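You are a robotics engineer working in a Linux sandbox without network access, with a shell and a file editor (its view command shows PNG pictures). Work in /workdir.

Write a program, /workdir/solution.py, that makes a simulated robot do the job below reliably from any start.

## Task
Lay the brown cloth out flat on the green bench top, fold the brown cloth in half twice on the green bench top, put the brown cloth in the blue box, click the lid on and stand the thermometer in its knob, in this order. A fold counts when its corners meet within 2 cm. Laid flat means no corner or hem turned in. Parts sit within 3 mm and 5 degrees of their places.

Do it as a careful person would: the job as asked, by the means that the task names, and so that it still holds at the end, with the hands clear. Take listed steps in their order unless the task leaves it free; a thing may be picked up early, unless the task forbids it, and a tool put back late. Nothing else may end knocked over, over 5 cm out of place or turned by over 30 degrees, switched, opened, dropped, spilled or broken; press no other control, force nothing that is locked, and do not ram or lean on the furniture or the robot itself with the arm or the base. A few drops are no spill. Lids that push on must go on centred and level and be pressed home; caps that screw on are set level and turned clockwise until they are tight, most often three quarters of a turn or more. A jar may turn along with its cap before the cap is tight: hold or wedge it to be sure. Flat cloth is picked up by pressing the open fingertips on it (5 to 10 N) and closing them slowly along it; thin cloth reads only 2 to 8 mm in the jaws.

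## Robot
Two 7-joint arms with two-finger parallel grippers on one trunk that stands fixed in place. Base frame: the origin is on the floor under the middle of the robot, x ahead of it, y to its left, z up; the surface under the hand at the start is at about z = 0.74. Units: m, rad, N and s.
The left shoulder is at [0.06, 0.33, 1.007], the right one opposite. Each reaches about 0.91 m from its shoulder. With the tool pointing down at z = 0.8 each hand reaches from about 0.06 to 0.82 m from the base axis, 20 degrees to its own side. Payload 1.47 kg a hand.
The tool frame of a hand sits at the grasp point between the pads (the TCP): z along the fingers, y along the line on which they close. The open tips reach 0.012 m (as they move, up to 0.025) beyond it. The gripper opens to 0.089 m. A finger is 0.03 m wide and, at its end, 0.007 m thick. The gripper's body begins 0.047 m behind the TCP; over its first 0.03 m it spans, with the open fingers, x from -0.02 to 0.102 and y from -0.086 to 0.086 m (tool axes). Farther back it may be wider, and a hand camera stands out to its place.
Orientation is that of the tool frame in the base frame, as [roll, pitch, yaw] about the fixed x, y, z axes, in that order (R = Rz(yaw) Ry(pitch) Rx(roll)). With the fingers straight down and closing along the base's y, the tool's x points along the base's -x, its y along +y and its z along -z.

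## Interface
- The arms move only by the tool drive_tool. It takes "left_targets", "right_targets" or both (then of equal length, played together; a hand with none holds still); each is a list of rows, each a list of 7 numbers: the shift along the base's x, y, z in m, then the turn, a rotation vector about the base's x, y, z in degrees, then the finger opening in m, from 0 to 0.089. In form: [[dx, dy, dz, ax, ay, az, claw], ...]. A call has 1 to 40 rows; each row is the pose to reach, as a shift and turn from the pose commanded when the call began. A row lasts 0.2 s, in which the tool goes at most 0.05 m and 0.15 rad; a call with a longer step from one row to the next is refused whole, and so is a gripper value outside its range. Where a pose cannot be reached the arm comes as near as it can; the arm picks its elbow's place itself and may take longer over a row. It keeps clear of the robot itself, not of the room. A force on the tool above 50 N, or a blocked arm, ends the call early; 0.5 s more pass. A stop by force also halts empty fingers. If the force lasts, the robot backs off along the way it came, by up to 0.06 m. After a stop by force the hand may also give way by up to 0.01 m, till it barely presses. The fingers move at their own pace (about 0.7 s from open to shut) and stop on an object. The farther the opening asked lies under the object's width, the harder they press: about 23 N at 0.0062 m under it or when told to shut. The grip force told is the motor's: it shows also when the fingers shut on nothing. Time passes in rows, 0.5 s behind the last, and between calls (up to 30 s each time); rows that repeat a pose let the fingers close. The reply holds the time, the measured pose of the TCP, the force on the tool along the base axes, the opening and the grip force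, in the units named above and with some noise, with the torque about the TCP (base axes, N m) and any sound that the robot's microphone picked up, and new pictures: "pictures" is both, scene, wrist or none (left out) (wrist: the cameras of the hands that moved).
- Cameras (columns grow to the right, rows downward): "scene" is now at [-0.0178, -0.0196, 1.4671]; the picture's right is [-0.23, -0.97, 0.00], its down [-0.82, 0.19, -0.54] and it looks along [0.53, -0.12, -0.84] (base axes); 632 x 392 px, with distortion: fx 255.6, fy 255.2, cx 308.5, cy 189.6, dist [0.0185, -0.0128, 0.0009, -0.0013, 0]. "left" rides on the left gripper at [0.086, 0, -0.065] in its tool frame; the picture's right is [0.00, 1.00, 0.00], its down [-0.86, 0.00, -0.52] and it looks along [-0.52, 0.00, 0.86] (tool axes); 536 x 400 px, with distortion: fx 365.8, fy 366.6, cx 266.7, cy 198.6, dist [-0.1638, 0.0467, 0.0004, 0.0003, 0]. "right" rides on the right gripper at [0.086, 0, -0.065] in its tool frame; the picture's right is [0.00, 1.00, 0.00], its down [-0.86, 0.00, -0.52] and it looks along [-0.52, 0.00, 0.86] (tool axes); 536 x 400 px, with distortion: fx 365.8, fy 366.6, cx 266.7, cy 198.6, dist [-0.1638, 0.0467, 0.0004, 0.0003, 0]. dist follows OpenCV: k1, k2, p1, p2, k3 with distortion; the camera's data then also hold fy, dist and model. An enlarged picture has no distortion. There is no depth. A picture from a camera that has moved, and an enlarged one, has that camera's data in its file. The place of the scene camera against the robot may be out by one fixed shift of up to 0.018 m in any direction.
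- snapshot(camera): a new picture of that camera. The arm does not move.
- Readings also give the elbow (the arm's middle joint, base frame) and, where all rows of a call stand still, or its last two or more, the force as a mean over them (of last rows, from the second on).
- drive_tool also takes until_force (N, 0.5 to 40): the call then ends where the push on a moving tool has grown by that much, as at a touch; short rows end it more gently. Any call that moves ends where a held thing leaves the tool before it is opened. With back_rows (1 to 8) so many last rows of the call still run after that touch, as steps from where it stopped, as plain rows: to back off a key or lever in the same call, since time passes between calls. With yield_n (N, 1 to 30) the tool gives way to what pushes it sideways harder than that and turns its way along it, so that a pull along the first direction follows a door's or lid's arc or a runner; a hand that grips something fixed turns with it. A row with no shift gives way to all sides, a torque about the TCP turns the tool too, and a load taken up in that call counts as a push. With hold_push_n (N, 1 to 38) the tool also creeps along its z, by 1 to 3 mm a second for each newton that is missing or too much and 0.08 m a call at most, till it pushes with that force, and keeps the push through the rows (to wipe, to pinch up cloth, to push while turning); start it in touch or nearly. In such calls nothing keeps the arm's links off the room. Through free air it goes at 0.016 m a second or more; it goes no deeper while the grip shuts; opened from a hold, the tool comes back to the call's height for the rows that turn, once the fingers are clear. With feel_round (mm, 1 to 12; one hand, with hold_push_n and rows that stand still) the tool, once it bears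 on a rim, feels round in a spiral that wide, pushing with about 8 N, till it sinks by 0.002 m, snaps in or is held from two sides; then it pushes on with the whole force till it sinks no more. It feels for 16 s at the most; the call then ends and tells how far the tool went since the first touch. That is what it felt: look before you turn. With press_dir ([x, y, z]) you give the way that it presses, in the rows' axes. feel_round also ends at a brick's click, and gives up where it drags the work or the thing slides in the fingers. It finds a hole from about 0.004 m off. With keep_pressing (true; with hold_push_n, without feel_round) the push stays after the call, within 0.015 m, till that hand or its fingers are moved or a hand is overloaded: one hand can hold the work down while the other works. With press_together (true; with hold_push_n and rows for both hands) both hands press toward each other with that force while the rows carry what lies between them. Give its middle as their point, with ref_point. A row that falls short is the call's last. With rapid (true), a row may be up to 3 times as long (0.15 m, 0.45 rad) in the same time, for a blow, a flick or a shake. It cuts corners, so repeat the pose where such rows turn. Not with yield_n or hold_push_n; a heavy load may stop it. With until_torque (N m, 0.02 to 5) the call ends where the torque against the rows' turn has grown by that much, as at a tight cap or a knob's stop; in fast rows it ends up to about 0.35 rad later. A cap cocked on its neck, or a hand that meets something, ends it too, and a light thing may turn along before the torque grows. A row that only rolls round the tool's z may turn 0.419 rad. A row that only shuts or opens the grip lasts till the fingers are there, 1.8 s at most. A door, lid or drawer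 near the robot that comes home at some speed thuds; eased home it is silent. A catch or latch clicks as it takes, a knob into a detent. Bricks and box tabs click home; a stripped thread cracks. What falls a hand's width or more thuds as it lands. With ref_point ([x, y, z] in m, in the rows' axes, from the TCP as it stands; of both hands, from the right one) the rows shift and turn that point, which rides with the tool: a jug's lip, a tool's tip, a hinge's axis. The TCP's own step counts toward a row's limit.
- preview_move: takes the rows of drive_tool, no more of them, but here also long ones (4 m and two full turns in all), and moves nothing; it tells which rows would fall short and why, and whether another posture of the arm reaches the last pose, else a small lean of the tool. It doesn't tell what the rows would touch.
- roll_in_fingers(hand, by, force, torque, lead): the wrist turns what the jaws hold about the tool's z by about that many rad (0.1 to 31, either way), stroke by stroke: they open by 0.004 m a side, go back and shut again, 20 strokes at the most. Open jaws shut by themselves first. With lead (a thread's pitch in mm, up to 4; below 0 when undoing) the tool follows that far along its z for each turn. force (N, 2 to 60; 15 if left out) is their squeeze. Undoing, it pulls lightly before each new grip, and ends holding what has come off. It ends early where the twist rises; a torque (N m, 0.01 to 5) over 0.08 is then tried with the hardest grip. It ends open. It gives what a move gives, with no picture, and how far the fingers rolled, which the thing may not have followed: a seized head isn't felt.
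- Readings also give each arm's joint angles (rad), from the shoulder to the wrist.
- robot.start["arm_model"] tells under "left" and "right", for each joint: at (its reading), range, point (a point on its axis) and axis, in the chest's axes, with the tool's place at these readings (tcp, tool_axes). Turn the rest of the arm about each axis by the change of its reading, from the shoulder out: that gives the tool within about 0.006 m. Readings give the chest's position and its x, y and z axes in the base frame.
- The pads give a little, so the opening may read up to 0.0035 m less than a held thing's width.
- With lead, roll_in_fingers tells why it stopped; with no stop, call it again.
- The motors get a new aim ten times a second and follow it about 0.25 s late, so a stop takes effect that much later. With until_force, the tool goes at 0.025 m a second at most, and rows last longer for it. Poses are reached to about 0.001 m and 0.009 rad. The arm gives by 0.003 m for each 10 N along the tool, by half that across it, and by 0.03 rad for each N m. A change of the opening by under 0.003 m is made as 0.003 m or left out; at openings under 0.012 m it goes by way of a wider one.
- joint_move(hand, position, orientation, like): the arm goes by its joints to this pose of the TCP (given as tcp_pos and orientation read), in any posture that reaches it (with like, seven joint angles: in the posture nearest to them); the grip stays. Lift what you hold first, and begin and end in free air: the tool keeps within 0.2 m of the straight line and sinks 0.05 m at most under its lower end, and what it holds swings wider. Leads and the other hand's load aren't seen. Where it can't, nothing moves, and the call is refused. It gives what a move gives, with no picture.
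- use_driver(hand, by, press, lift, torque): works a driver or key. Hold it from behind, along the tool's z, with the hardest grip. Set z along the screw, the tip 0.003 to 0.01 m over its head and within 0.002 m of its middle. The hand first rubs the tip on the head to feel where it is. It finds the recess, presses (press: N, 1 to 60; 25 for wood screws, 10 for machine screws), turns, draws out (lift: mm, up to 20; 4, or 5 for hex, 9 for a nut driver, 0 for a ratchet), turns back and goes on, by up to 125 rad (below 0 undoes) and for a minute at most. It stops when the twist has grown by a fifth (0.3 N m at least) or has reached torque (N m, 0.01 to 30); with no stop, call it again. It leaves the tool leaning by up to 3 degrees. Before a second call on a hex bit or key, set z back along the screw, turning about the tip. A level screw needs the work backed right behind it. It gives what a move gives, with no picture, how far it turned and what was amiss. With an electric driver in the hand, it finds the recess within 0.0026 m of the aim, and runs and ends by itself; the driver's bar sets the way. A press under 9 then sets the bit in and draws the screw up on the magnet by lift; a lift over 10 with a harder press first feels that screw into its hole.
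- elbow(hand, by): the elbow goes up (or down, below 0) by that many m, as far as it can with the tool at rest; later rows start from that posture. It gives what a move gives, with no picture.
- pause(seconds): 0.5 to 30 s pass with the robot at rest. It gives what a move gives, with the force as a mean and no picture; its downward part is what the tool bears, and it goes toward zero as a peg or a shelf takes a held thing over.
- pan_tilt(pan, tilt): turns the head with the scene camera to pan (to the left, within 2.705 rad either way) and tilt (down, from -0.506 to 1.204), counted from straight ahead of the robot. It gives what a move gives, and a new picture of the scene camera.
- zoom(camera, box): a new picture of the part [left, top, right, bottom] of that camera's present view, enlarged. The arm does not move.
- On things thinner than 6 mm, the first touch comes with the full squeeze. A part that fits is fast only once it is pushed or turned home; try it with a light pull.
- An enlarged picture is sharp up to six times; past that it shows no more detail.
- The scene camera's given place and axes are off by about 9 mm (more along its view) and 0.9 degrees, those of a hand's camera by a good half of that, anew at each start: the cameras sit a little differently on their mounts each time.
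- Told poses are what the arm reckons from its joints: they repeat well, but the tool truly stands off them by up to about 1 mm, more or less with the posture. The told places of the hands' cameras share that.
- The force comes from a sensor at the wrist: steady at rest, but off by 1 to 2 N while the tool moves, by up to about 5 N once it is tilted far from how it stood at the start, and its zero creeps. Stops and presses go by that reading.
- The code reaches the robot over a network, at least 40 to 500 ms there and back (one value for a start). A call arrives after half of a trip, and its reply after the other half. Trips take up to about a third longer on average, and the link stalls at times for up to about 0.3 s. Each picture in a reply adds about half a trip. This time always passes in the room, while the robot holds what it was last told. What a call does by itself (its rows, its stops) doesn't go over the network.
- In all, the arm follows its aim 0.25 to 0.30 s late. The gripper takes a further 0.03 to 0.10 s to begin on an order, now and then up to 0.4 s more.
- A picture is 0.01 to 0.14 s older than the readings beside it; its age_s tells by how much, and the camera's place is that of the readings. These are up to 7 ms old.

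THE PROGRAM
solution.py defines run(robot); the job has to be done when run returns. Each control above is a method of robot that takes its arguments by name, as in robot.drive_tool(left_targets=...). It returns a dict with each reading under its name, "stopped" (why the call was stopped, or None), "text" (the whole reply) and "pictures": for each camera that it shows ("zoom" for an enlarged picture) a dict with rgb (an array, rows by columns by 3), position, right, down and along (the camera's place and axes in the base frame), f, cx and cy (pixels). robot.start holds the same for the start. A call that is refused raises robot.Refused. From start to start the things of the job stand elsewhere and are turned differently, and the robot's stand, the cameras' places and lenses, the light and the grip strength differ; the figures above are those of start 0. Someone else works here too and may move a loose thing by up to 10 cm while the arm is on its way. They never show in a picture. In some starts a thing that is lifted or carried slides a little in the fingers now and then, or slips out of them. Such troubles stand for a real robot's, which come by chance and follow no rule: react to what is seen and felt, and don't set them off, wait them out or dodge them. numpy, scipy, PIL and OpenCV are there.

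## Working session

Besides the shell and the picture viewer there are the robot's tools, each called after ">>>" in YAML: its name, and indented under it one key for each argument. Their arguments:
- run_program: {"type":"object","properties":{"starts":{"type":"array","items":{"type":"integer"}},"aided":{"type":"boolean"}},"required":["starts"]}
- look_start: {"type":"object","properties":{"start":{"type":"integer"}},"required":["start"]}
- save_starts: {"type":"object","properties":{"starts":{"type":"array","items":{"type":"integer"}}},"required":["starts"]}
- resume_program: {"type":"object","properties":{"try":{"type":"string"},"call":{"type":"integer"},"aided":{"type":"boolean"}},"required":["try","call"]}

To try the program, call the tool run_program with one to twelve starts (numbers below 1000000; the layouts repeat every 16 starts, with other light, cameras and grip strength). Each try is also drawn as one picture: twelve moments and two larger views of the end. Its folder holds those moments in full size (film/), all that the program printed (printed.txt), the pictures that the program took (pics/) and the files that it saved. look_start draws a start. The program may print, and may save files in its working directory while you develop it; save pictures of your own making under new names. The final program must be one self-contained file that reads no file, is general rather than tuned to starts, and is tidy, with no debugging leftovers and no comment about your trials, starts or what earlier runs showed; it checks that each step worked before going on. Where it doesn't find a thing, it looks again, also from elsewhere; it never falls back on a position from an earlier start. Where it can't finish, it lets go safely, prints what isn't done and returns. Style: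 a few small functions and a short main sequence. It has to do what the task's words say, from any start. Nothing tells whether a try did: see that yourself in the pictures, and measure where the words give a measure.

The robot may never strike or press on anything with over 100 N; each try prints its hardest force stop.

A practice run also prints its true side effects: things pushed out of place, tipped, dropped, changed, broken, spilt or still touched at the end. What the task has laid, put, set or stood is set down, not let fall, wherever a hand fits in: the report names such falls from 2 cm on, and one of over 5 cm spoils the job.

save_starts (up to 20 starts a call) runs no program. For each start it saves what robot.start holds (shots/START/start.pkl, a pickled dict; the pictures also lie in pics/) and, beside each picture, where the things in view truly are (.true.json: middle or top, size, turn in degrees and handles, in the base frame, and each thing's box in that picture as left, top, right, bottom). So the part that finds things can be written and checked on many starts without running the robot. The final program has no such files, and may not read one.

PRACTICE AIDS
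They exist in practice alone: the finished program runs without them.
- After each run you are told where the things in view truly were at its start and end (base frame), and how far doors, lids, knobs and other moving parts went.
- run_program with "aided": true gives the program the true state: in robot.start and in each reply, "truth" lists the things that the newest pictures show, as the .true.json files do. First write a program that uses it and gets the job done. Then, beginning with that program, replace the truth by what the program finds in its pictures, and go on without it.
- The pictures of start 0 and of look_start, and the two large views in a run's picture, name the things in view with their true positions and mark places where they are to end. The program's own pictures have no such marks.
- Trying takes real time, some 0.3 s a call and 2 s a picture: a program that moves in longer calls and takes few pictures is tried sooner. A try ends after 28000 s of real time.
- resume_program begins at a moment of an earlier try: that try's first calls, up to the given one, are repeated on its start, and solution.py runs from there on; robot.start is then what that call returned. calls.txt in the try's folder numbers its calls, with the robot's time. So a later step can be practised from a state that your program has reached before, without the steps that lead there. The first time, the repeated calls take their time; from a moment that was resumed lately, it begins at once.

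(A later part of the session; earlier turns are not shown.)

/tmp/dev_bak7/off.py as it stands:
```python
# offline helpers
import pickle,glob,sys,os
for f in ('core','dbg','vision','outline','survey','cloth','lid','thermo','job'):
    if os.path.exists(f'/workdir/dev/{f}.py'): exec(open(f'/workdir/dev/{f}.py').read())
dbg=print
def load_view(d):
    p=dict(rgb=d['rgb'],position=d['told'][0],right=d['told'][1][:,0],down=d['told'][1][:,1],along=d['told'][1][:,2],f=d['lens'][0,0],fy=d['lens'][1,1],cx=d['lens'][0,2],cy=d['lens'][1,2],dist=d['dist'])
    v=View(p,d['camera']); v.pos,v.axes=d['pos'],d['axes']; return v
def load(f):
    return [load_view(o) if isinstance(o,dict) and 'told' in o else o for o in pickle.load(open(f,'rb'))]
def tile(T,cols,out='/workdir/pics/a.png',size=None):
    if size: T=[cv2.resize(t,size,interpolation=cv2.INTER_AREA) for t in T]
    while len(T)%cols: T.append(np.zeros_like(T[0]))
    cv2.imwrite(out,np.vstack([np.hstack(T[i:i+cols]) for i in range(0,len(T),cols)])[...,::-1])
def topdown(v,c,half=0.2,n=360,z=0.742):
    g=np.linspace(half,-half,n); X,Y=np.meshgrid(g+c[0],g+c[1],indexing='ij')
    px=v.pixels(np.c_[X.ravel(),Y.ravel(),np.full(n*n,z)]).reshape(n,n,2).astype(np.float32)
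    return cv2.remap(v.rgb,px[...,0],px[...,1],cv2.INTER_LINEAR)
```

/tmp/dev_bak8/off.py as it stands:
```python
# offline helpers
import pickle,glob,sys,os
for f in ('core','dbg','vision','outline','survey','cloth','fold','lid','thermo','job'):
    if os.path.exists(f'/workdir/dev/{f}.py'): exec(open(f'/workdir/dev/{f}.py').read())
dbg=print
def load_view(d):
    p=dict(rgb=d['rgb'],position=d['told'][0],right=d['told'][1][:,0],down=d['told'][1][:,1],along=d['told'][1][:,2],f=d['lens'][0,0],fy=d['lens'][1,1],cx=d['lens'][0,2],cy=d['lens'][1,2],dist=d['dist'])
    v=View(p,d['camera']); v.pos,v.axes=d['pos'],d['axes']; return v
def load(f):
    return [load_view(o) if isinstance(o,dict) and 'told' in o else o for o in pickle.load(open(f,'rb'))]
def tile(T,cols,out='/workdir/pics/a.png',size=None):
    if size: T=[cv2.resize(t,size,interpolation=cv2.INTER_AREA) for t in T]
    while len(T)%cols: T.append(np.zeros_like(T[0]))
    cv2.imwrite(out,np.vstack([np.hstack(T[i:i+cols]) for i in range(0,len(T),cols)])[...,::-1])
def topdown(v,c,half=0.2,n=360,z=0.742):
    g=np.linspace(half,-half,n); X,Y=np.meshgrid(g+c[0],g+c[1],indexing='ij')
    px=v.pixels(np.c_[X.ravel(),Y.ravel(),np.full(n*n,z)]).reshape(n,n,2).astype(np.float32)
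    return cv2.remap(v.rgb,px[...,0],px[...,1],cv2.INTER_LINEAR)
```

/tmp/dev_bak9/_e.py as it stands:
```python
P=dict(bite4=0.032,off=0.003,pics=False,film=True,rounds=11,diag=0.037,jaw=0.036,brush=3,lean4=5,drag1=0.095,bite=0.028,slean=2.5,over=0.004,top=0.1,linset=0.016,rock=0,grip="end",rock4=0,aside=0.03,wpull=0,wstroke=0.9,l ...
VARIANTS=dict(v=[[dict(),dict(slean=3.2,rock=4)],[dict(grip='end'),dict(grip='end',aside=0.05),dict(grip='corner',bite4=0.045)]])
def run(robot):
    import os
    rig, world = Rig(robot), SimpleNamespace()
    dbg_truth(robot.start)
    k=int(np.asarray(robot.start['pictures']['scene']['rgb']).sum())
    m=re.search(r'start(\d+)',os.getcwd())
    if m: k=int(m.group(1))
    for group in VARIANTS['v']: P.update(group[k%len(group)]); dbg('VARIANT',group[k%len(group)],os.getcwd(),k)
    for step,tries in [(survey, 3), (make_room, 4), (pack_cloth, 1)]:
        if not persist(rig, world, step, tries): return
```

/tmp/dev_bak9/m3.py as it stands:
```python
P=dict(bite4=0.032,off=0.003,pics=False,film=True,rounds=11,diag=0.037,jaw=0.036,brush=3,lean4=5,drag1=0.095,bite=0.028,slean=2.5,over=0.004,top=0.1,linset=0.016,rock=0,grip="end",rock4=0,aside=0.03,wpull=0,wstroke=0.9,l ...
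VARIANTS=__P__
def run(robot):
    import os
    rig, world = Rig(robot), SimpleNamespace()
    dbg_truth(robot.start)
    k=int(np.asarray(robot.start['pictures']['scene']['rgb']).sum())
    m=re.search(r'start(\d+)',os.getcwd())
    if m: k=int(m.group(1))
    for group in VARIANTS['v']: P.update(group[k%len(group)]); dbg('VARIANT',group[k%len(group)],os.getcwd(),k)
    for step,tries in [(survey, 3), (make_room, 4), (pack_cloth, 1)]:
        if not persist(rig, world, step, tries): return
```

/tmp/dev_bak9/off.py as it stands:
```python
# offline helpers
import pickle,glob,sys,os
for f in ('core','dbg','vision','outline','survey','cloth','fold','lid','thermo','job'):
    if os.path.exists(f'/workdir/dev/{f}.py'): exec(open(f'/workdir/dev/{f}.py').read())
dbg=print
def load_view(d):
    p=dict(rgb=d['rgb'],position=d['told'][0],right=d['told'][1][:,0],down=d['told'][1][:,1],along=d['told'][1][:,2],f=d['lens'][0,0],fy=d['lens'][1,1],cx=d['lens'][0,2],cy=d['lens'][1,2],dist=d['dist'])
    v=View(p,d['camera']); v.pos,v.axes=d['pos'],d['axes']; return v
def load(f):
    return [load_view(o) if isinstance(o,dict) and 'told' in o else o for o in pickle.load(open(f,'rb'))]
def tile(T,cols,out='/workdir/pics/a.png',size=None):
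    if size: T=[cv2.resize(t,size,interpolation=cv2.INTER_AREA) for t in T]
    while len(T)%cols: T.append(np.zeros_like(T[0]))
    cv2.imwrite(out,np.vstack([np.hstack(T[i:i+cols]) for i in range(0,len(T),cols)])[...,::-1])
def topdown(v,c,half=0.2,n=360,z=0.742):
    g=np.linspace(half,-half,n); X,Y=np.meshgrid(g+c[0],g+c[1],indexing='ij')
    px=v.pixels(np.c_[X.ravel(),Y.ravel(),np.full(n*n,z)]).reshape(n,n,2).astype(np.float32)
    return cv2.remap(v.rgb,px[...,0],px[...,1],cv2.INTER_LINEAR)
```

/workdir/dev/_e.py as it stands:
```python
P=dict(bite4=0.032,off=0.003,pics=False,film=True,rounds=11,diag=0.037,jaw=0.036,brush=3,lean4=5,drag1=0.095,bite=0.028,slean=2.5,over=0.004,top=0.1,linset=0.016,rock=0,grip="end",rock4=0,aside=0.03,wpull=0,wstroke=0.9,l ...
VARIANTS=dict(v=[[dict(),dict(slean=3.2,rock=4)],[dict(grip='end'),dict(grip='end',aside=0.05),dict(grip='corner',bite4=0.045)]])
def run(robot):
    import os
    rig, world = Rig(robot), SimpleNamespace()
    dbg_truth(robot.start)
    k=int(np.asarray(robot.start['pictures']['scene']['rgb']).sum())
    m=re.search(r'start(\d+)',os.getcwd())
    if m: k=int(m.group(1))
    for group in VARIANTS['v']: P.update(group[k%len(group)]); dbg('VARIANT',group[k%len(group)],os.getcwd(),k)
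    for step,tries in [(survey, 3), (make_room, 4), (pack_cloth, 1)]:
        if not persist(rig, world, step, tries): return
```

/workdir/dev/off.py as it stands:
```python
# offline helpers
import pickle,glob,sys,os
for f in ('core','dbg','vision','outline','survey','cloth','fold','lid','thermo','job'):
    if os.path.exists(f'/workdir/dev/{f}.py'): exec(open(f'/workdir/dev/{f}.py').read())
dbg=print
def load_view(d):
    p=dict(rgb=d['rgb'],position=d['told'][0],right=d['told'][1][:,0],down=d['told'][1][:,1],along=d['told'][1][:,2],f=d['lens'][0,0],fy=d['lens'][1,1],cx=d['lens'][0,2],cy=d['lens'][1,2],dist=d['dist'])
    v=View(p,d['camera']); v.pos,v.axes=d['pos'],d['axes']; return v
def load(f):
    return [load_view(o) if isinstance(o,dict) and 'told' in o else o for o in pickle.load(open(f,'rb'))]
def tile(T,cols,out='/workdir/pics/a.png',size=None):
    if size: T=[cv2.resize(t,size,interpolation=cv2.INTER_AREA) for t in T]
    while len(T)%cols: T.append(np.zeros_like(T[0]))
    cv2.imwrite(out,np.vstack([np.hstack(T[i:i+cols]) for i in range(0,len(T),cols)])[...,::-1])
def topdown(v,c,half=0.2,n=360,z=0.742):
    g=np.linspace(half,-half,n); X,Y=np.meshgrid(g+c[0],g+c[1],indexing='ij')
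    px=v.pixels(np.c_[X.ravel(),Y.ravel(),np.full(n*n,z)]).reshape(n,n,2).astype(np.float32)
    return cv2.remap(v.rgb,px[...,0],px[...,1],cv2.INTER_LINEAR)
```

```bash
cd /workdir && cat dev/outline.py dev/job.py dev/m1.py dev/m3.py
```

```text
# ------------------------------------------------------------------ the cloth's outline

SPACING = 0.002
FULL = 0.325           # the side of the flat cloth's outline


def cloth_outline(view):
    """The cloth's outline on the bench, counter-clockwise, a point every SPACING; None if it isn't in view."""
    found = blobs(grown(grown(view.mask("brown"), 2), -2), 300)
    if not found:
        return None
    line = view.on_plane(sharpen(view, found[0], (1, -1, 0)), BENCH + 0.002)
    line = gaussian_filter1d(line, 1.5, axis=0, mode="wrap")
    if cv2.contourArea(np.float32(line), oriented=True) < 0:
        line = line[::-1]
    line = np.vstack([line, line[:1]])
    run = np.r_[0, np.cumsum(np.linalg.norm(np.diff(line, axis=0), axis=1))]
    return np.column_stack([np.interp(np.arange(0, run[-1], SPACING), run, c) for c in line.T])


def bend(line, span):
    """The left turn, in degrees, between the chords to `span` points behind and ahead."""
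    behind, ahead = line - np.roll(line, span, 0), np.roll(line, -span, 0) - line
    return wrapped(heading(ahead.T) - heading(behind.T))


def roughness(view, line):
    """For each outline point, how strongly the shading changes just inside it: about 0 on flat cloth, 1 on folds."""
    shade = np.log(cv2.GaussianBlur(view.rgb[..., 0].astype(np.float32), (0, 0), 1.5) + 4)
    scale = view.lens[0, 0] / np.linalg.norm(view.pos - at(line.mean(0), BENCH)) / 1000
    creases = np.hypot(*np.gradient(shade)) * scale * grown(view.mask("brown"), -4)
    chord = np.roll(line, -5, 0) - np.roll(line, 5, 0)
    inward = across(chord.T).T / np.maximum(np.linalg.norm(chord, axis=1, keepdims=True), 1e-6)
    samples = []
    for depth in np.arange(0.004, 0.026, 0.002):
        where = view.pixels(np.column_stack([line + depth * inward, np.full(len(line), BENCH)])).astype(np.float32)
        samples.append(cv2.remap(creases.astype(np.float32), where[None, :, 0], where[None, :, 1], cv2.INTER_LINEAR)[0])
    return np.minimum(gaussian_filter1d(np.max(samples, axis=0), 3, mode="wrap") / 0.08, 1)


def tips(line, rough):
    """The outline's outward tips, each with its two edges' directions and how unlike a free corner it looks."""
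    turning = bend(line, 8)
    found = []
    for i in np.flatnonzero((turning > 30) & (turning == maximum_filter1d(turning, 17, mode="wrap"))):
        point = lambda k: line[(i + k) % len(line)]
        ahead, behind = unit(point(14) - point(3)), unit(point(-14) - point(-3))
        angle = np.degrees(np.arccos(ahead @ behind))
        crooked = sum(np.degrees(np.arccos(np.clip(unit(point(24 * s) - point(13 * s)) @ e, -1, 1)))
                      for s, e in ((1, ahead), (-1, behind)))
        doubt = abs(angle - 90) / 45 + min(crooked, 60) / 120 + 1.5 * rough[np.arange(i - 15, i + 16) % len(line)].mean()
        found.append(SimpleNamespace(index=i, pos=point(0), ahead=ahead, behind=behind, doubt=doubt))
    return found


def quadrangle(line):
    """The four-sided figure that the outline's straight stretches make, counter-clockwise."""
    rough = cv2.boxPoints(cv2.minAreaRect(np.float32(line))).astype(float)
    rough = rough[np.argsort(heading((rough - rough.mean(0)).T))]
    sides = []
    for a, b in zip(rough, np.roll(rough, -1, 0)):
        along, inward = (line - a) @ (b - a) / np.sum((b - a) ** 2), (line - a) @ across(unit(b - a))
        near = line[(abs(along - 0.5) < 0.42) & (inward < 0.04)]
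        if len(near) < 10:
            return rough
        fit = cv2.fitLine(np.float32(near * 1000), cv2.DIST_HUBER, 1.5, 0.01, 0.01)[:, 0]
        sides.append(np.r_[across(fit[:2]), across(fit[:2]) @ fit[2:] / 1000])
    pairs = np.stack([np.roll(sides, 1, 0), sides], 1)
    return np.linalg.solve(pairs[..., :2], pairs[..., 2:])[..., 0]


def shape_of(view, line):
    """The cloth as it lies: its outline, the fitted corners, and how well it fills that figure."""
    corners = quadrangle(line)
    sides = np.linalg.norm(np.roll(corners, -1, 0) - corners, axis=1)
    off = np.array([cv2.pointPolygonTest(np.float32(corners), (float(x), float(y)), True) for x, y in line])
    blunt = np.array([np.linalg.norm(line - c, axis=1).min() for c in corners])
    rough = roughness(view, line)
    return SimpleNamespace(line=line, rough=rough, tips=tips(line, rough), corners=corners, sides=sides, middle=corners.mean(0),
                           blunts=blunt, blunt=blunt.max(), dent=off.max(), bulge=-off.min(), area=cv2.contourArea(np.float32(line)))


def inside(cloth, point):
    """How far a point lies inside the cloth's outline."""
    return cv2.pointPolygonTest(np.float32(cloth.line), (float(point[0]), float(point[1])), True)


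def square_round(cloth, sound):
    """The corners of the full-size square that holds the outline and runs along most of its smooth stretches;
    those that face the given ways are more likely to be true hems."""
    tangents = heading((np.roll(cloth.line, -4, 0) - np.roll(cloth.line, 4, 0)).T)
    trust = (1 - 0.7 * cloth.rough) * (1 + (abs(wrapped(tangents[:, None] - 90 - np.array(sound))) < 30).any(1))

    def two_sides(angle):
        run = cloth.line @ direction(angle)
        weight = trust * (abs(wrapped(tangents - angle + 90, 180)) < 20)
        middles = np.linspace(run.max() - FULL / 2, run.min() + FULL / 2, 60)
        scores = np.exp(-((abs(run - middles[:, None]) - FULL / 2) / 0.005) ** 2) @ weight
        return scores.max(), middles[scores.argmax()] * direction(angle)

    fits = np.array([two_sides(angle) for angle in range(180)], object).reshape(2, 90, 2).sum(0)
    angle = np.argmax(fits[:, 0])
    return slab(np.r_[fits[angle, 1], angle], FULL, 0)[:, :2]

# ------------------------------------------------------------------ the job

def work_place(world):
    """The middle of a square for the spread cloth, beside the box and clear of the stand."""
    middle = np.array([max(0.3, world.bench[:, 0].min() + 0.035), world.box[1] + 0.2]) + CLOTH / 2
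    for _ in range(10):
        middle[0] += 0.01 * (gap(slab(np.r_[middle, 0], CLOTH, 0), solid("stand", world.stand)) < 0.035)
    return middle


def free_place(world, start, outline, obstacles):
    """The place nearest to the start at which outline(place) is on the bench, clear of (obstacle, distance) pairs."""
    def cost(place):
        crowded = sum(max(0, distance - gap(outline(place), obstacle)) for obstacle, distance in obstacles)
        return 50 * crowded + np.linalg.norm(place[:2] - start[:2]) + abs(place[2] - start[2]) / 1000

    places = [start + [dx, dy, turn] for dx in np.arange(-0.12, 0.2, 0.02) for dy in np.arange(0, 0.4, 0.02)
              for turn in {0, -wrapped(start[2], 90)}]
    return min((p for p in places if inset(world, outline(p)).min() > 0.005 and 0.24 < stretch_of("left", p) < 0.7), key=cost)


def make_room(rig, world):
    """Moves the thermometer and the lid aside where they are in the cloth's way."""
    world.middle = work_place(world)
    locate(rig, world, "lid")
    stand, thermometer = small_things(rig, world)
    swept = slab(np.r_[world.middle, 0], (CLOTH + 0.24, CLOTH + 0.06), 0)
    if gap(thermometer, swept) < 0:
        hand, seen = find_thermometer(rig, world, "left")
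        place = free_place(world, np.r_[seen.middle[:2], 0], lambda p: rings(at(p, 0), [(0, 0.05)]),
                           [(swept, 0.04), (stand, 0.015), (solid("lid", world.lid), 0.015)])
        move_thermometer(rig, world, hand, seen, place, upright=False)
        stand, thermometer = small_things(rig, world)
        if gap(thermometer, swept) < 0:
            raise Failed("the thermometer is still in the way")
    needed = slab(np.r_[world.middle + [0.02, 0], 0], CLOTH + 0.12, 0)
    if gap(solid("lid", world.lid), needed) < 0:
        place = free_place(world, world.lid, lambda p: solid("lid", p), [(needed, 0.015), (stand, 0.025), (thermometer, 0.025)])
        dbg("lid to", place)  #DBG
        shift_lid(rig, world, place)
        if gap(solid("lid", world.lid), needed) < -0.03:
            raise Failed("the lid is still in the way")


FOLDING = [first_fold, second_fold, box_cloth]


def folds_shown(cloth, slack=0.0):
    """How many neat folds the outline shows: 0 for the flat cloth, -1 for none of these."""
    short, long = sorted((cloth.sides[::2], cloth.sides[1::2]), key=sum)
    if abs(cloth.sides - FULL).max() < 0.012 + slack:
        return 0 if max(cloth.blunt, cloth.dent, cloth.bulge / 2) < 0.008 + slack else -1
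    if abs(short - 0.159).max() < 0.014 + slack and max(cloth.dent, cloth.bulge) < 0.015 + slack:
        if abs(long - FULL).max() < 0.017 + slack:
            return 1
        if long.max() < 0.178 + slack:
            return 2
    return -1


def in_box(rig, world):
    """Whether the cloth shows inside the box and nowhere else."""
    scene = rig.look("scene")
    view = rig.zoom(scene, solid("box", world.box, 0.06))
    dbg_cloth(); dbg_save("boxed", (view, world.box, TRUTH.get("brown cloth")))  #DBG
    brown, mouth = grown(view.mask("brown"), -2), view.region(slab(world.box, 0.222, BENCH + BOX_RIM))
    return brown[mouth].mean() > 0.15 and (brown & ~mouth & bench_mask(view, world)).sum() < 50


def next_move(world, cloth, last, slack):
    """The move that follows the last one, now that the cloth lies like this."""
    shown = folds_shown(cloth, slack)
    if last in ([spread_once] + FOLDING)[shown:shown + 2]:
        return FOLDING[shown]
    return stroke_out if cloth.area > HEAP and flaws(world, cloth) else spread_once


def pack_cloth(rig, world, move=None):
    """Spreads the cloth, folds it twice and lays it in the box; spreads it anew where a fold doesn't come out neat."""
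    area, hangs, world.let_go, world.tried, world.scraped = 0, 0, [], [], []
    for _ in range(P["rounds"]):
        cloth = see_cloth(rig, world)
        gained, area = cloth.area > area + 0.0004, cloth.area
        world.tried = [] if move is spread_once else world.tried[:-1] if gained else world.tried
        world.scraped = world.scraped if area > HEAP else []
        if _time.time() - _T0 > P["limit"]: break  #DBG
        move = next_move(world, cloth, move, 0.001 * np.clip(hangs - 4, 0, 6))
        world.shun, hangs = 0.1 if gained else 1.0, hangs + (move is spread_once)
        dbg("STAGE", FOLDING.index(move) if move in FOLDING else -1 - (move is stroke_out), "real %d" % (_time.time() - _T0)); dbg_state(rig, world)  #DBG
        P["pics"] = P["film"] and move in FOLDING  #DBG
        try:
            move(rig, world, cloth)
        except Failed as trouble:
            dbg("FAILED", trouble)  #DBG
            put_cloth_down(rig, world, move is spread_once and cloth.area < HEAP)
        if move is spread_once:
            world.let_go = [rig.pose(hand).pos[:2] for hand in SIDE]
        rig.park()
        if move is box_cloth and in_box(rig, world):
            return
    raise Failed("the cloth does not come out neat")


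def put_cloth_down(rig, world, heap):
    """After a mishap, a heap or a lifted cloth that one hand still holds is drawn out; else it is only let go."""
    for hand in SIDE:
        if rig.grip[hand] == 0 and holds(rig, hand) and (heap or rig.pose(hand).pos[2] > BENCH + 0.1):
            with contextlib.suppress(Failed):
                return trail_out(rig, world, hand)
    let_go(rig)


def let_go(rig):
    """Lowers what the hands still hold till it rests, and opens the fingers."""
    shut = [hand for hand in SIDE if rig.grip[hand] == 0]
    lowered = {hand: rig.pose(hand).but(pos=at(rig.pose(hand).pos, BENCH + TIP)) for hand in shut if holds(rig, hand)}
    if lowered:
        rig.move(lowered, step=0.01, until_force=3)
    if shut:
        rig.move({hand: rig.pose(hand).but(grip=rig.width(hand) + 0.025) for hand in shut}, rest=2)


def persist(rig, world, step, tries):
    """Does a step, starting it over where it fails; tells whether it got done."""
    for _ in range(tries):
        try:
            step(rig, world)
            rig.park()
            dbg("DONE", step.__name__, "real %d" % (_time.time() - _T0)); dbg_state(rig, world)  #DBG
            return True
        except (Failed, rig.robot.Refused) as trouble:
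            print("Trouble:", trouble)
            dbg("FAILED", trouble)  #DBG
            let_go(rig)
            rig.park()
    return False


P=dict(bite4=0.03,off=0.003,pics=False,film=True,rounds=13,diag=0.037,jaw=0.036,brush=3,lean4=5,drag1=0.095,bite=0.028,slean=3.2,over=0.004,top=0.1,linset=0.016,rock=4,grip="end",rock4=8,aside=0.03,light=2,limit=1300,cbrush=True)
def run(robot):
    rig, world = Rig(robot), SimpleNamespace()
    dbg_truth(robot.start)
    steps = [(survey, 3, "finding the things"), (make_room, 4, "making room"), (pack_cloth, 1, "folding and packing the cloth"),
             (close_box, 4, "clicking the lid on"), (stand_in_knob, 4, "standing the thermometer in the knob")]
    for k, (step, tries, _) in enumerate(steps):
        if not persist(rig, world, step, tries):
            print("Not done:", "; ".join(name for *_, name in steps[k:]))
            return
    print("Done.")
P=dict(bite4=0.03,off=0.003,pics=False,film=True,rounds=13,diag=0.037,jaw=0.036,brush=3,lean4=5,drag1=0.095,bite=0.028,slean=3.2,over=0.004,top=0.1,linset=0.016,rock=4,grip="end",rock4=8,aside=0.03,light=2,limit=1300,cbrush=True)
VARIANTS=__P__
def run(robot):
    import os
    rig, world = Rig(robot), SimpleNamespace()
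    dbg_truth(robot.start)
    k=int(np.asarray(robot.start['pictures']['scene']['rgb']).sum())
    m=re.search(r'start(\d+)',os.getcwd())
    if m: k=int(m.group(1))
    for group in VARIANTS['v']: P.update(group[k%len(group)]); dbg('VARIANT',group[k%len(group)],os.getcwd(),k)
    for step,tries in [(survey, 3), (make_room, 4), (pack_cloth, 1)]:
        if not persist(rig, world, step, tries): return
```

```bash
cd /workdir && cat dev/fold.py
```

```text
def first_fold(rig, world, cloth):
    """Lifts the cloth by its middle line, so that the halves hang together, and lays them down."""
    goal = 0 if world.held_far else 175
    left, right = side_middles(cloth, direction(115 if goal > 90 else 65))
    bar, way = unit(left - right), direction(wrapped(goal, 180) + 90)
    turn = wrapped(goal - heading(bar))
    nips = {hand: nip(end - 0.016 * SIDE[hand] * bar + np.sign(turn) * P["off"] * across(bar), across(bar), 0.036, turn)
            for hand, end in zip(SIDE, (left, right))}
    aim(world, nips)
    hover(rig, nips, cloth)
    pinch(rig, nips)
    hang, top = Hang(rig, nips, turn), BENCH + 0.175
    end = [max(0.48, world.bench[:, 0].min() + 0.2), 0.6 * world.middle[1] + 0.01] + way * 0.06
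    start = end - way * (0.14 + P["drag1"])
    hang.lift(start, top)
    hang.tauten(start, top, 0.0)
    hang.lay(start, end, 0.14, 0.007)
    slip_off(rig, {h: 0.035 * way for h in SIDE})


def scoop(edge, inward, yaw, bite, lean, rock):
    """A grip on an edge: one finger holds the cloth down, the other pushes the edge till it stands up between them."""
    jaw = bite + 0.012
    n = nip(edge + (bite - jaw / 2) * inward, inward, jaw, slide=jaw / 2 * inward, rock=rock * inward)
    n.pose, n.edge = Pose([0, 0, 0], yaw, lean * inward, jaw).placing([0, 0, TIP], at(n.point, BENCH + 0.002)), edge
    return n


def scoop_up(rig, nips, cloth):
    """Takes these grips and peels the edge up a little; puts it back if a ply is seen to stay on the bench."""
    hover(rig, nips, cloth)
    pinch(rig, nips, tries=1)
    held = {h: rig.pose(h) for h in nips}
    rig.go({h: held[h].moved(at(0.02 * n.closing, 0.015)) for h, n in nips.items()}, step=0.012, rest=2, pictures="wrist")
    dbg_cloth("held")  #DBG
    for hand, n in nips.items():
        view = View(rig.last["pictures"][hand], hand, rig.mounts[hand])
        left = view.mask("brown")[view.region(slab(np.r_[n.edge + 0.016 * n.closing, heading(n.closing)], 0.016, BENCH))].mean()
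        dbg("   LEFT", hand, "%.2f" % left)  #DBG
        if left > 0.5:
            rig.go(held, step=0.012)
            raise Failed("a ply stays on the bench")


def second_fold(rig, world, cloth):
    """Takes the far end by its corners and lays it over onto the near end."""
    near, far = (dict(zip(SIDE, sorted(pair, key=lambda corner: -corner[1])))
                 for pair in cloth.corners[np.argsort(cloth.corners[:, 0])].reshape(2, 2, 2))
    way, inward = (across(unit(end["left"] - end["right"])) for end in (near, far))
    bite = P["bite"]
    insets = {"left": P["linset"], "right": 0.016}
    nips = {h: scoop(far[h] + insets[h] * SIDE[h] * across(inward), inward, wrist_yaw(h, heading(-inward) - 90 * SIDE[h]), bite, P["slean"], P["rock"])
            for h in SIDE}
    scoop_up(rig, nips, cloth)
    turn = wrapped(heading(way) - heading(inward))
    for n in nips.values():
        n.turn = turn
    hang = Hang(rig, nips, turn, lean_apart=False)
    end = near["right"] - (hang.half + 0.018) * across(way) - (bite - P["over"]) * way
    hang.through(*[(hang.middle + k * (end - hang.middle), BENCH + rise, k) for k, rise in
                   ((0.37, P["top"]), (0.54, P["top"]), (0.89, 0.035), (1, 0.009))], step=0.015)
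    dbg_cloth("laid")  #DBG
    roots = dict(zip(nips, hang.tips()))
    slip_off(rig, {h: (bite + 0.005) * way for h in SIDE})
    if P.get("pics"): rig.look("right"); dbg_cloth("off")  #DBG
    brush(rig, {h: (root - 0.03 * way, way) for h, root in roots.items()}, 0.066)


def box_cloth(rig, world, cloth):
    """Takes the folded cloth by its open end and draws it over the rim into the box."""
    locate(rig, world, "box")
    edge, opposite = side_middles(cloth, [-1, 0])
    inward, way, bite, half = unit(opposite - edge), direction(wrapped(world.box[2], 90) - 90), P["bite4"], 0.08
    aside = P["aside"]
    if P["grip"] == "corner":
        edge, aside = max(cloth.corners, key=lambda corner: corner @ [-1, -1]), 0
        inward, way, half = unit(cloth.middle - edge), direction(wrapped(world.box[2], 90) - 135), 0.113
    turn = wrapped(heading(-way) - heading(inward))
    n = scoop(edge - aside * across(inward), inward, wrist_yaw("right", heading(inward) - 90), bite, P["lean4"], P["rock4"])
    n.turn = turn
    scoop_up(rig, {"right": n}, cloth)
    hang, middle, length = Hang(rig, {"right": n}), world.box[:2] + aside * across(way), 2 * half - bite
    hang.lift(middle - (0.12 + half) * way, BENCH + length + 0.06)
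    dbg_cloth("hung")  #DBG
    hang.through((middle - 0.06 * way, BENCH + length * 0.8 + 0.055), (middle + 0.02 * way, BENCH + 0.11),
                 (middle + (half + 0.014 - bite) * way, BENCH + BOX_FILL + 0.012), step=0.02)
    dbg_cloth("laid")  #DBG
    root = hang.tips()[0]
    slip_off(rig, {"right": 0.012 * way})
    if P.get("pics"): rig.look("right"); dbg_cloth("off")  #DBG
    brush(rig, {"right": (root - 0.03 * way, way)}, 0.058, BOX_FILL)
```

```bash
cd /workdir && cat dev/vision.py dev/survey.py; cat mk.sh ex.sh
```

```text
# ------------------------------------------------------------------ pictures

class View:
    """A picture with its camera; `mount` (shift, then turn, in camera axes) corrects the camera's told place."""

    def __init__(self, picture, camera, mount=np.zeros(6)):
        self.camera, self.rgb = camera, np.asarray(picture["rgb"])
        self.told = np.array(picture["position"], float), Rot.from_matrix(
            np.column_stack([picture[k] for k in ("right", "down", "along")])).as_matrix()
        f = picture["f"]
        self.lens = np.array([[f, 0, picture["cx"]], [0, picture.get("fy", f), picture["cy"]], [0, 0, 1.0]])
        self.dist = np.array(picture.get("dist", np.zeros(5)), float)
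        self.correct(mount)
        smooth = cv2.GaussianBlur(self.rgb.astype(np.float32), (0, 0), 0.9) + 4
        red, blue = np.log(smooth[..., 0] / smooth[..., 1]), np.log(smooth[..., 2] / smooth[..., 1])
        greenish = (red < -0.1) & (blue < 0.02) & (red + blue < -0.25) & (smooth[..., 1] > 40)
        bench = np.median(smooth[greenish], axis=0) if greenish.mean() > 0.01 else np.array([105, 137, 118.0])
        self.red, self.blue = red - np.log(bench[0] / bench[1]), blue - np.log(bench[2] / bench[1])
        self.bright = smooth[..., 1] / bench[1]

    def correct(self, mount):
        pos, axes = self.told
        self.pos, self.axes = pos + axes @ mount[:3], axes @ Rot.from_rotvec(mount[3:]).as_matrix()

    def mask(self, colour):
        red, blue, bright = self.red, self.blue, self.bright
        return {"green": (abs(red) < 0.12) & (abs(blue) < 0.16) & (bright > 0.3),
                "blue": (blue > 0.3) & (blue - red > 0.3),
                "brown": (red > 0.22) & (red - blue > 0.3) & (bright > 0.1),
                "dark": (red > 0.1) & (blue > 0.05) & (abs(red - blue) < 0.25) & (bright < 0.85),
                "white": (red > 0.12) & (abs(red - blue - 0.1) < 0.22) & (bright > 1.0)}[colour]

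    def flat(self, pixels):
        """Pixels as points of the undistorted picture plane at distance 1."""
        pixels = np.asarray(pixels, float).reshape(-1, 1, 2)
        return cv2.undistortPointsIter(pixels, self.lens, self.dist, None, None, (3, 20, 1e-8)).reshape(-1, 2)

    def project(self, points):
        local = (np.atleast_2d(points) - self.pos) @ self.axes
        return local[:, :2] / np.maximum(local[:, 2:], 0.01)

    def through_lens(self, flat):
        rays = np.column_stack([np.clip(flat, -1.4, 1.4), np.ones(len(flat))])
        return cv2.projectPoints(rays, np.zeros(3), np.zeros(3), self.lens, self.dist)[0].reshape(-1, 2)

    def pixels(self, points):
        return self.through_lens(self.project(points))

    def on_plane(self, pixels, z):
        """Where the rays through these pixels meet the level plane at height z, as x and y."""
        flat = self.flat(pixels)
        rays = np.column_stack([flat, np.ones(len(flat))]) @ self.axes.T
        return (self.pos + rays * ((z - self.pos[2]) / np.minimum(rays[:, 2:], -1e-3)))[:, :2]

    def region(self, points):
        """The mask of the pixels that the hull of these points covers."""
        hull = cv2.convexHull(np.float32(self.project(points)))[:, 0]
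        rim = self.through_lens(np.linspace(hull, np.roll(hull, -1, 0), 100, axis=1).reshape(-1, 2))
        return cv2.fillPoly(np.zeros(self.rgb.shape[:2], np.uint8), [rim.round().astype(np.int32)], 1) > 0


def grown(mask, by):
    kernel = cv2.getStructuringElement(cv2.MORPH_ELLIPSE, (2 * abs(by) + 1,) * 2)
    return (cv2.dilate if by > 0 else cv2.erode)(mask.astype(np.uint8), kernel) > 0


def blobs(mask, least=20):
    """The outer contours of a mask, the largest first."""
    found = cv2.findContours(mask.astype(np.uint8), cv2.RETR_EXTERNAL, cv2.CHAIN_APPROX_NONE)[0]
    return [c[:, 0] for c in sorted(found, key=cv2.contourArea, reverse=True) if cv2.contourArea(c) >= least]


def sharpen(view, contour, weights):
    """Moves contour points along their normals to where the weighted colour falls off outward."""
    tangent = (np.roll(contour, -4, 0) - np.roll(contour, 4, 0)).astype(float)
    outward = tangent[:, ::-1] * [1, -1] / np.maximum(np.linalg.norm(tangent, axis=1, keepdims=True), 1e-6)
    outward *= np.sign(cv2.contourArea(contour, oriented=True))
    steps = np.arange(-3, 3.6, 0.5)
    where = (contour[:, None] + outward[:, None] * steps[:, None]).astype(np.float32)
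    channel = cv2.GaussianBlur(view.rgb.astype(np.float32) @ np.float32(weights), (0, 0), 0.7)
    fall = np.maximum(-np.diff(cv2.remap(channel, where[..., 0], where[..., 1], cv2.INTER_LINEAR)), 0) ** 3 + 1e-6
    return contour + outward * (fall @ (steps[1:] - 0.25) / fall.sum(1))[:, None]


def largest(mask, least, name):
    """The contour of the mask's largest blob, small gaps closed."""
    found = blobs(grown(grown(mask, 2), -2), least)
    if not found:
        raise Failed("the %s is not where it was looked for" % name)
    return found[0]


def edge_points(view, contour, weights, beside=None):
    """The contour's sub-pixel points in the picture plane, where it lies next to the colour `beside`."""
    rows, columns = view.rgb.shape[:2]
    keep = (contour.min(1) > 4) & (contour[:, 0] < columns - 5) & (contour[:, 1] < rows - 5)
    if beside:
        keep &= grown(grown(view.mask(beside), -2), 7)[contour[:, 1], contour[:, 0]]
    if keep.sum() < 30:
        raise Failed("too little of an outline shows")
    return view.flat(sharpen(view, contour, weights)[keep][::3])


def slab(place, size, *heights):
    """The corners of a rectangle or square at place (x, y, yaw in degrees), at each of these heights."""
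    half = np.array([direction(place[2]), direction(place[2] + 90)]) * np.reshape(size, (-1, 1)) / 2
    return np.array([at(place[:2] + np.dot(signs, half), z) for z in heights
                     for signs in ((1, 1), (-1, 1), (-1, -1), (1, -1))])


def rings(centre, profile, frame=Rot.identity()):
    """Points round a turned shape, given as (height along the frame's z, radius) pairs."""
    circle = direction(np.arange(0, 360, 10)).T
    return centre + frame.apply(np.vstack([np.column_stack([r * circle, np.full(36, z)]) for z, r in profile]))


def outside(view, points, solid):
    """How far, in pixels, picture-plane points lie outside the silhouette of a convex solid."""
    shown = view.project(solid)
    hull = shown[cv2.convexHull(shown.astype(np.float32), returnPoints=False)[:, 0]]
    normals = (np.roll(hull, -1, 0) - hull)[:, ::-1] * [1, -1]
    normals /= np.maximum(np.linalg.norm(normals, axis=1, keepdims=True), 1e-12)
    return (points @ normals.T - (hull * normals).sum(1)).max(1) * view.lens[0, 0]



def robust_fit(residuals, start, scale, noise=0.5):
    """The values that bring most residuals near zero, and the mean misfit that is left."""
    for loss, width in (("soft_l1", 5.0), ("cauchy", noise)):
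        start = least_squares(residuals, start, loss=loss, f_scale=width, x_scale=scale, max_nfev=40).x
    return start, np.minimum(np.abs(residuals(start)), 4).mean()


def fit_shape(shape, sightings, guess, turns=(0,), noise=0.5):
    """The x, y and yaw for which the silhouette of shape(place) fits these (view, edge points), and the misfit."""
    residuals = lambda place: np.concatenate([outside(view, points, shape(place)) for view, points in sightings])
    fits = [robust_fit(residuals, np.r_[guess[:2], turn], [0.01, 0.01, 5], noise) for turn in turns]
    return min(fits, key=lambda fit: fit[1])


def gap(a, b):
    """The distance between two convex outlines, seen from above; below zero where they overlap."""
    ways = direction(np.arange(0, 360, 5))
    return ((np.atleast_2d(a)[:, :2] @ ways).min(0) - (np.atleast_2d(b)[:, :2] @ ways).max(0)).max()

# ------------------------------------------------------------------ finding the things

BOX_RIM, BOX_FILL = 0.102, 0.058
LID_PLUG, LID_PLATE, LID_HEIGHT = 0.008, 0.012, 0.04
SOLIDS = {"box": (0.222, 0, BOX_RIM), "lid": (0.23, LID_PLUG, LID_PLATE), "stand": ((0.09, 0.07), 0, 0.008)}
COLOURS = {"box": ("blue", (0, -1, 1)), "lid": ("white", (1, 0, 0)), "stand": ("dark", (0, -1, 0))}


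def solid(name, place, margin=0.0, foot=BENCH):
    size, low, high = SOLIDS[name]
    return slab(place, np.add(size, 2 * margin), foot + low, foot + high)


def edges_of(view, name, place, margin):
    colour, weights = COLOURS[name]
    contour = largest(view.mask(colour) & view.region(solid(name, place, margin)), 100, name)
    return edge_points(view, contour, weights, "green")


def fit_place(name, sightings, guess):
    place, misfit = fit_shape(lambda p: solid(name, p), sightings, guess, (0, 45, 90, 135) if name == "stand" else (0, 45))
    dbg("   FIT", name, place, "%.2f" % misfit, dbg_true(name))  #DBG
    if misfit > 3.0:
        raise Failed("the %s does not look as it should" % name)
    return place


def bench_outline(view):
    outline = view.on_plane(largest(grown(view.mask("green"), -1), 2000, "bench"), BENCH)
    return cv2.boxPoints(cv2.minAreaRect(np.float32(outline))).astype(float)


def bench_mask(view, world, near=None, within=0.0):
    """The pixels that show the bench top short of its edges, if asked only near a point."""
    step, (rows, columns) = 4, view.rgb.shape[:2]
    grid = np.mgrid[:rows:step, :columns:step]
    points = view.on_plane(grid[::-1].reshape(2, -1).T + step / 2, BENCH)
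    keep = inset(world, points) > 0.012
    if near is not None:
        keep &= np.linalg.norm(points - near[:2], axis=1) < within
    return np.kron(keep.reshape(grid.shape[1:]), np.ones((step, step), bool))[:rows, :columns]


def inset(world, points):
    """How far these points lie inside the bench's edges."""
    offsets = np.atleast_2d(points)[:, :2] - world.bench.mean(0)
    sides = world.bench[1] - world.bench[0], world.bench[2] - world.bench[1]
    return np.min([np.linalg.norm(side) / 2 - np.abs(offsets @ unit(side)) for side in sides], axis=0)


def spot(view, world, name):
    """The rough middle of the box (large and blue), the lid (a small blue thing on white) or the stand (dark)."""
    mask = view.mask("dark" if name == "stand" else "blue") & bench_mask(view, world)
    if name == "stand":
        mask = grown(mask & ~view.region(solid("box", world.box, 0.02)), -2)
    for contour in blobs(grown(mask, 1), 15):
        z = BENCH + {"box": 0.06, "lid": 0.026, "stand": 0.008}[name]
        middle, radius = cv2.minEnclosingCircle(np.float32(view.on_plane(contour, z)))
        white = view.mask("white")[view.region(slab(np.r_[middle, 0], 0.15, BENCH))].mean()
        if {"box": radius > 0.1, "lid": radius < 0.05 and white > 0.45, "stand": 0.03 < radius < 0.085}[name]:
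            return np.r_[middle, 0]
    raise Failed("the %s is not in view" % name)


def search(rig, find):
    """Gives find(scene picture); where that fails, takes the hands out of the way and turns the head to look again."""
    for pan, tilt in ((None, None), (0.0, 0.95), (0.45, 0.95), (-0.45, 0.95), (0.0, 0.7)):
        if pan is not None:
            rig.park()
            rig.call("pan_tilt", pan=pan, tilt=tilt)
        try:
            return find(rig.look("scene"))
        except Failed as trouble:
            missing = trouble
    raise missing


def locate(rig, world, name):
    """Finds the box, the lid or the stand in an enlarged scene picture, notes its place and gives the sighting."""
    def find(scene):
        guess = spot(scene, world, name)
        view = rig.zoom(scene, solid(name, guess, 0.07))
        sighting = view, edges_of(view, name, guess, 0.08 if name != "stand" else 0.03)
        setattr(world, name, fit_place(name, [sighting], guess))
        return sighting

    return search(rig, find)


def eye_pose(hand, target, distance, yaw):
    """The pose whose camera sees the target from that distance, above the fingers in the picture."""
    pose = Pose([0, 0, 0], yaw, 0.7 * reach_lean(hand, at(target, target[2] + distance + 0.02)))
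    return pose.placing([0.086 - distance * np.sin(0.4), 0, distance * np.cos(0.4) - 0.065], target)


def calibrate(rig, world, sightings):
    """Fits the three cameras' mounts together with the places of box and lid."""
    cameras, names = list(rig.mounts), ["box", "lid"]
    spread = np.concatenate([[0.012] * 6 if c == "scene" else [0.004] * 3 + [0.006] * 3 for c in cameras])

    def misfits(x):
        for name, view, points in sightings:
            view.correct(x[:18].reshape(3, 6)[cameras.index(view.camera)])
            yield outside(view, points, solid(name, x[18:].reshape(2, 3)[names.index(name)]))

    x, _ = robust_fit(lambda x: np.concatenate([*misfits(x), x[:18] / spread]),
                      np.r_[np.zeros(18), world.box, world.lid], np.r_[spread, [0.005, 0.005, 1] * 2])
    dbg("calibrated", [np.median(np.abs(m)).round(2) for m in misfits(x)], x[18:])  #DBG
    if max(np.median(np.abs(m)) for m in misfits(x)) > 1.0:
        raise Failed("the pictures of box and lid do not agree")
    rig.mounts = dict(zip(cameras, x[:18].reshape(3, 6)))
    world.box, world.lid = x[18:].reshape(2, 3)


def survey(rig, world):
    """Finds bench, box, lid and stand, and calibrates the cameras on box and lid."""
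    for hand in SIDE:
        rig.reset_posture(hand)
    world.bench = search(rig, bench_outline)
    watched = {"left": "lid", "right": "box"}
    sightings = [(name, *locate(rig, world, name)) for name in watched.values()]
    for yaw in (180, 90, 0):
        rig.move({hand: eye_pose(hand, at(getattr(world, name), BENCH + SOLIDS[name][2]), 0.34, yaw * SIDE[hand])
                  for hand, name in watched.items()}, rest=2, pictures="wrist")
        for hand, name in watched.items():
            view = View(rig.last["pictures"][hand], hand)
            sightings.append((name, view, edges_of(view, name, getattr(world, name), 0.05)))
    calibrate(rig, world, sightings)
    rig.park()
    world.bench = search(rig, bench_outline)
    locate(rig, world, "stand")
#!/bin/bash
# mk.sh main [run-with-state]
cd /workdir; cat dev/core.py dev/dbg.py dev/vision.py dev/outline.py dev/survey.py dev/cloth.py dev/fold.py dev/lid.py dev/thermo.py dev/job.py dev/$1.py > solution.py
if [ -n "$2" ]; then python3 - "$2" <<'P'
import sys
st=[l[6:].strip() for l in open(f'/workdir/runs/{sys.argv[1]}/log.txt') if l.startswith('STATE')][-1]
s=open('/workdir/solution.py').read().replace('__S__',st); open('/workdir/solution.py','w').write(s)
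P
fi
python3 -c "import solution"; date
#!/bin/bash
# ex.sh main staterun 'dict'
cd /workdir; sed "s/__P__/dict($3)/" dev/$1.py > dev/_e.py; ./mk.sh _e $2
```

```bash
cd /workdir && ./ex.sh m3 "" "v=[[dict(cbrush=True),dict(cbrush=False)],[dict(aside=0.03),dict(aside=0.045),dict(aside=0.03)]]" && python3 -m pyflakes solution.py; python3 -c "import solution" ; cat folds.py; ls /tmp/*.py | head -50
```

```text
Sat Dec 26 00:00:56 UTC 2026
# folds.py RUNNO... : true corner offsets after each fold (bottom..top order), mm
import sys,re,glob,ast,numpy as np
np.set_printoptions(precision=0,suppress=True)
I=lambda a:' '.join('%3.0f'%x for x in a)
for r in sys.argv[1:]:
  for d in sorted(glob.glob(f'/workdir/runs/{r}_*'),key=lambda d:int(d.split('start')[1])):
    st=None;prev=None;k=None;w='';var='';order=None;name=d.split('/')[-1].replace('start','');last=None;pend=None
    L=list(open(d+'/log.txt'))
    for i,l in enumerate(L):
        if re.match(r'\[\d+\] (pinch|press)<',l) and st is not None and st>=0 and ('press<' not in l or ' w0.0' in l and float(re.findall(r' w(0\.\d+)',l)[0])<0.02): w+=' '+'/'.join('%.1f'%(float(x)*1000) for x in re.findall(r' w(0\.\d+)',l))
        if re.match(r'\[\d+\] through<',l) and st is not None and st>=0: last='/'.join('%.1f'%(float(x)*1000) for x in re.findall(r' w(0\.\d+)',l))
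        if l.startswith('FAILED') and st is not None and st>=0: w+=' FAILED'
        if 'TRUE cloth  [' in l and (i+1>=len(L) or 'SEEN' in L[i+1] or st==2 and 'zoom' in L[i-1] ):
            k=np.array(ast.literal_eval(re.search(r'\[\[.*\]\]',l).group(0)))*1000
            if len(k)<4: continue
            D=np.linalg.norm(k[:,None]-k,axis=2); D2=np.linalg.norm(k[:,None,:2]-k[:,:2],axis=2)
            if st==0:
                j=1 if D[0,1]<D[0,3] else 3
                pairs=sorted([[0,j],[2,4-j]],key=lambda p:k[p,0].mean())   # near, far
                pairs=[sorted(p,key=lambda i:k[i,2]) for p in pairs]
                a=np.array([np.cos(np.radians(-10)),np.sin(np.radians(-10))]); e=np.array([a[1],-a[0]])
                print('%-7s fold1%s>%s  top-bottom (near,far): out %s along %s  z %s  3D %s'%(name,w,last,I([(k[p[1],:2]-k[p[0],:2])@e for p in pairs]),I([(k[p[1],:2]-k[p[0],:2])@a for p in pairs]),I(k[pairs[0]+pairs[1],2]-741),I([D[p[0],p[1]] for p in pairs])))
                order=pairs[1]+pairs[0][::-1]
            elif st in(1,2) and order:
                q=k[order]-k[order].mean(0)
                print('%-7s %s%s>%s  x %s | y %s | z %s  3D %.0f 2D %.0f'%(name,'fold2' if st==1 else 'box  ' if k[:,2].min()>790 else 'miss ',w,last,I(q[:,0]),I(q[:,1]),I(k[order,2]-k[:,2].min()),D.max(),D2.max()),var.split('}')[st-1] if var.count('}')>=st else '')
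            st=None;w=''
        if l.startswith('VARIANT'): var+=re.search(r'{.*}',l).group(0).replace("'",'').replace(': ','=')
        if l.startswith('STAGE'): st=int(l.split()[1]); prev=k; w=''
/tmp/bl.py
/tmp/boxed.py
/tmp/c.py
/tmp/dragplan.py
/tmp/fz.py
/tmp/pin.py
/tmp/plans.py
/tmp/room.py
/tmp/seq.py
/tmp/sp.py
/tmp/sq.py
/tmp/stagepics.py
/tmp/t.py
/tmp/t_th.py
/tmp/t_th2.py
/tmp/t_th3.py
/tmp/th2.py
/tmp/tipz.py
/tmp/v.py
/tmp/v2.py
/tmp/v3.py
/tmp/w.py
python3.13: No module named pyflakes
```

```bash
cd /workdir && cat /tmp/plans.py; cat /tmp/seq.py; ls runs/051_start0 | head -40
```

```text
exec(open('/workdir/dev/off.py').read()); P=dict(diag=0.037,jaw=0.036)
T=[]
for d in sys.argv[3:]:
  for f in (sorted(glob.glob(d+'/*_cloth.pkl')) if os.path.isdir(d) else [d]):
    sts=[l[6:] for l in open(os.path.dirname(f)+'/log.txt') if l.startswith('STATE')]
    if not sts: continue
    w=SimpleNamespace(**{k:np.array(v) for k,v in eval(sts[-1])['world'].items()}); w.let_go=[]
    v,line,tr=load(f); cl=shape_of(v,line); n=int(sys.argv[2])
    if os.environ.get('SPREAD') and (cl.area<HEAP or folds_shown(cl)==0): continue
    c=(line.min(0)+line.max(0))/2; half=max(0.12,np.ptp(line,axis=0).max()/2+0.02); im=topdown(v,c,half,n)
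    px=lambda P:(int((c[1]+half-P[1])/(2*half)*n),int((c[0]+half-P[0])/(2*half)*n))
    for p in tr['own_corners'] if tr else []: cv2.circle(im,px(p),2,(255,255,255),-1)
    pl=hem_plans(w,cl) if folds_shown(cl)<0 else []
    if pl:
        for h,k in pl[0][1].items():
            e=direction(k.pose.yaw+90)*k.jaw/2
            for s in(1,-1): cv2.line(im,px(k.point+s*e+0.015*across(unit(e))),px(k.point+s*e-0.015*across(unit(e))),(255,0,0) if h=='left' else (0,0,255),2)
    cv2.putText(im,f.split('/')[-2].replace('_start','_')+' '+f.split('/')[-1][:3]+' %d %s'%(folds_shown(cl),'%.1f'%pl[0][0] if pl else ''),(3,12),0,0.4,(255,255,0),1); T.append(im)
tile(T,int(sys.argv[1]))
# seq.py COLS PX run:from-to ... : states with the pinches really taken (from the log) and true corners
exec(open('/workdir/dev/off.py').read())
import ast
T=[]; n=int(sys.argv[2]); C=int(sys.argv[1])
for a in sys.argv[3:]:
    r,rg=(a.split(':')+['1-99'])[:2]; lo,hi=map(int,rg.split('-'))
    L=open(f'runs/{r}/log.txt').read().split('SEEN')[1:]
    for k,(f,part) in enumerate(zip(sorted(glob.glob(f'runs/{r}/*_cloth.pkl')),L),1):
        if not lo<=k<=hi: continue
        v,line,tr=load(f)
        c=(line.max(0)+line.min(0))/2; half=0.19
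        im=topdown(v,c,half,n); im=np.clip((im.astype(float)-25)*1.4,0,255).astype(np.uint8)
        px=lambda q:(int((half-(q[1]-c[1]))/2/half*n),int((half-(q[0]-c[0]))/2/half*n))
        if tr and 'own_corners' in tr and len(tr['own_corners'])==4 and min(np.linalg.norm(line-np.mean(tr['own_corners'],0)[:2],axis=1))<0.3:
            for j,Pt in enumerate(tr['own_corners']):
                p=px(v.on_plane(v.pixels([Pt]),0.742)[0])
                cv2.circle(im,p,2,(255,0,0),-1); cv2.putText(im,'z%d'%((Pt[2]-0.741)*1000),(min(max(p[0]-10,0),n-25),p[1]+(14 if p[1]<n/2 else -6)),0,0.38,(255,255,255),1)
        for l in part.split('\n'):
            if re.match(r'\[\d+\] go<pinch',l):
                for h,x,y,yaw,w in re.findall(r'\| (l|r) \[([-\d.]+), ([-\d.]+), [-\d.]+\] y(-?\d+) .*? w([\d.]+)',l):
                    p=np.array([float(x),float(y)]); d=direction(float(yaw)+90); e=across(d)
                    for s in(-1,1): cv2.line(im,px(p+s*d*float(w)/2-0.012*e),px(p+s*d*float(w)/2+0.012*e),(0,255,255) if h=='l' else (255,0,255),1)
            if 'STROKE' in l:
                q=[np.array([float(x) for x in g.split()]) for g in re.findall(r'\[([-\d. ]+)\]',l)]
                m=re.search(r'pull ([\d.]+)',l)
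                if m: cv2.circle(im,px(q[0]),5,(0,0,255),2); cv2.arrowedLine(im,px(q[2]),px(q[2]+unit(q[2]-q[0])*float(m[1])),(0,0,255),1); cv2.putText(im,m[1],(n//2-15,n//2),0,0.4,(0,0,255),1)
                else: cv2.arrowedLine(im,px(q[0]),px(q[1]),(0,90,0),2); cv2.circle(im,px(q[2]),4,(0,90,0),2)
        st=re.search(r'STAGE (\S+)',part)
        cv2.putText(im,'%s #%d s%s %s'%(r.replace('_start','_'),k,st and st.group(1),'FAIL' if 'FAILED' in part.split('DONE')[0] else ''),(3,12),0,0.4,(255,255,0),1); T.append(im)
    if os.environ.get('ROWS'):
        while len(T)%C: T.append(np.zeros_like(T[0]))
tile(T,C)
001_cloth.pkl
002_cloth.pkl
003_cloth.pkl
004_cloth.pkl
005_cloth.pkl
006_cloth.pkl
calls.txt
film
film.png
log.txt
pics
printed.txt
solution.py
```

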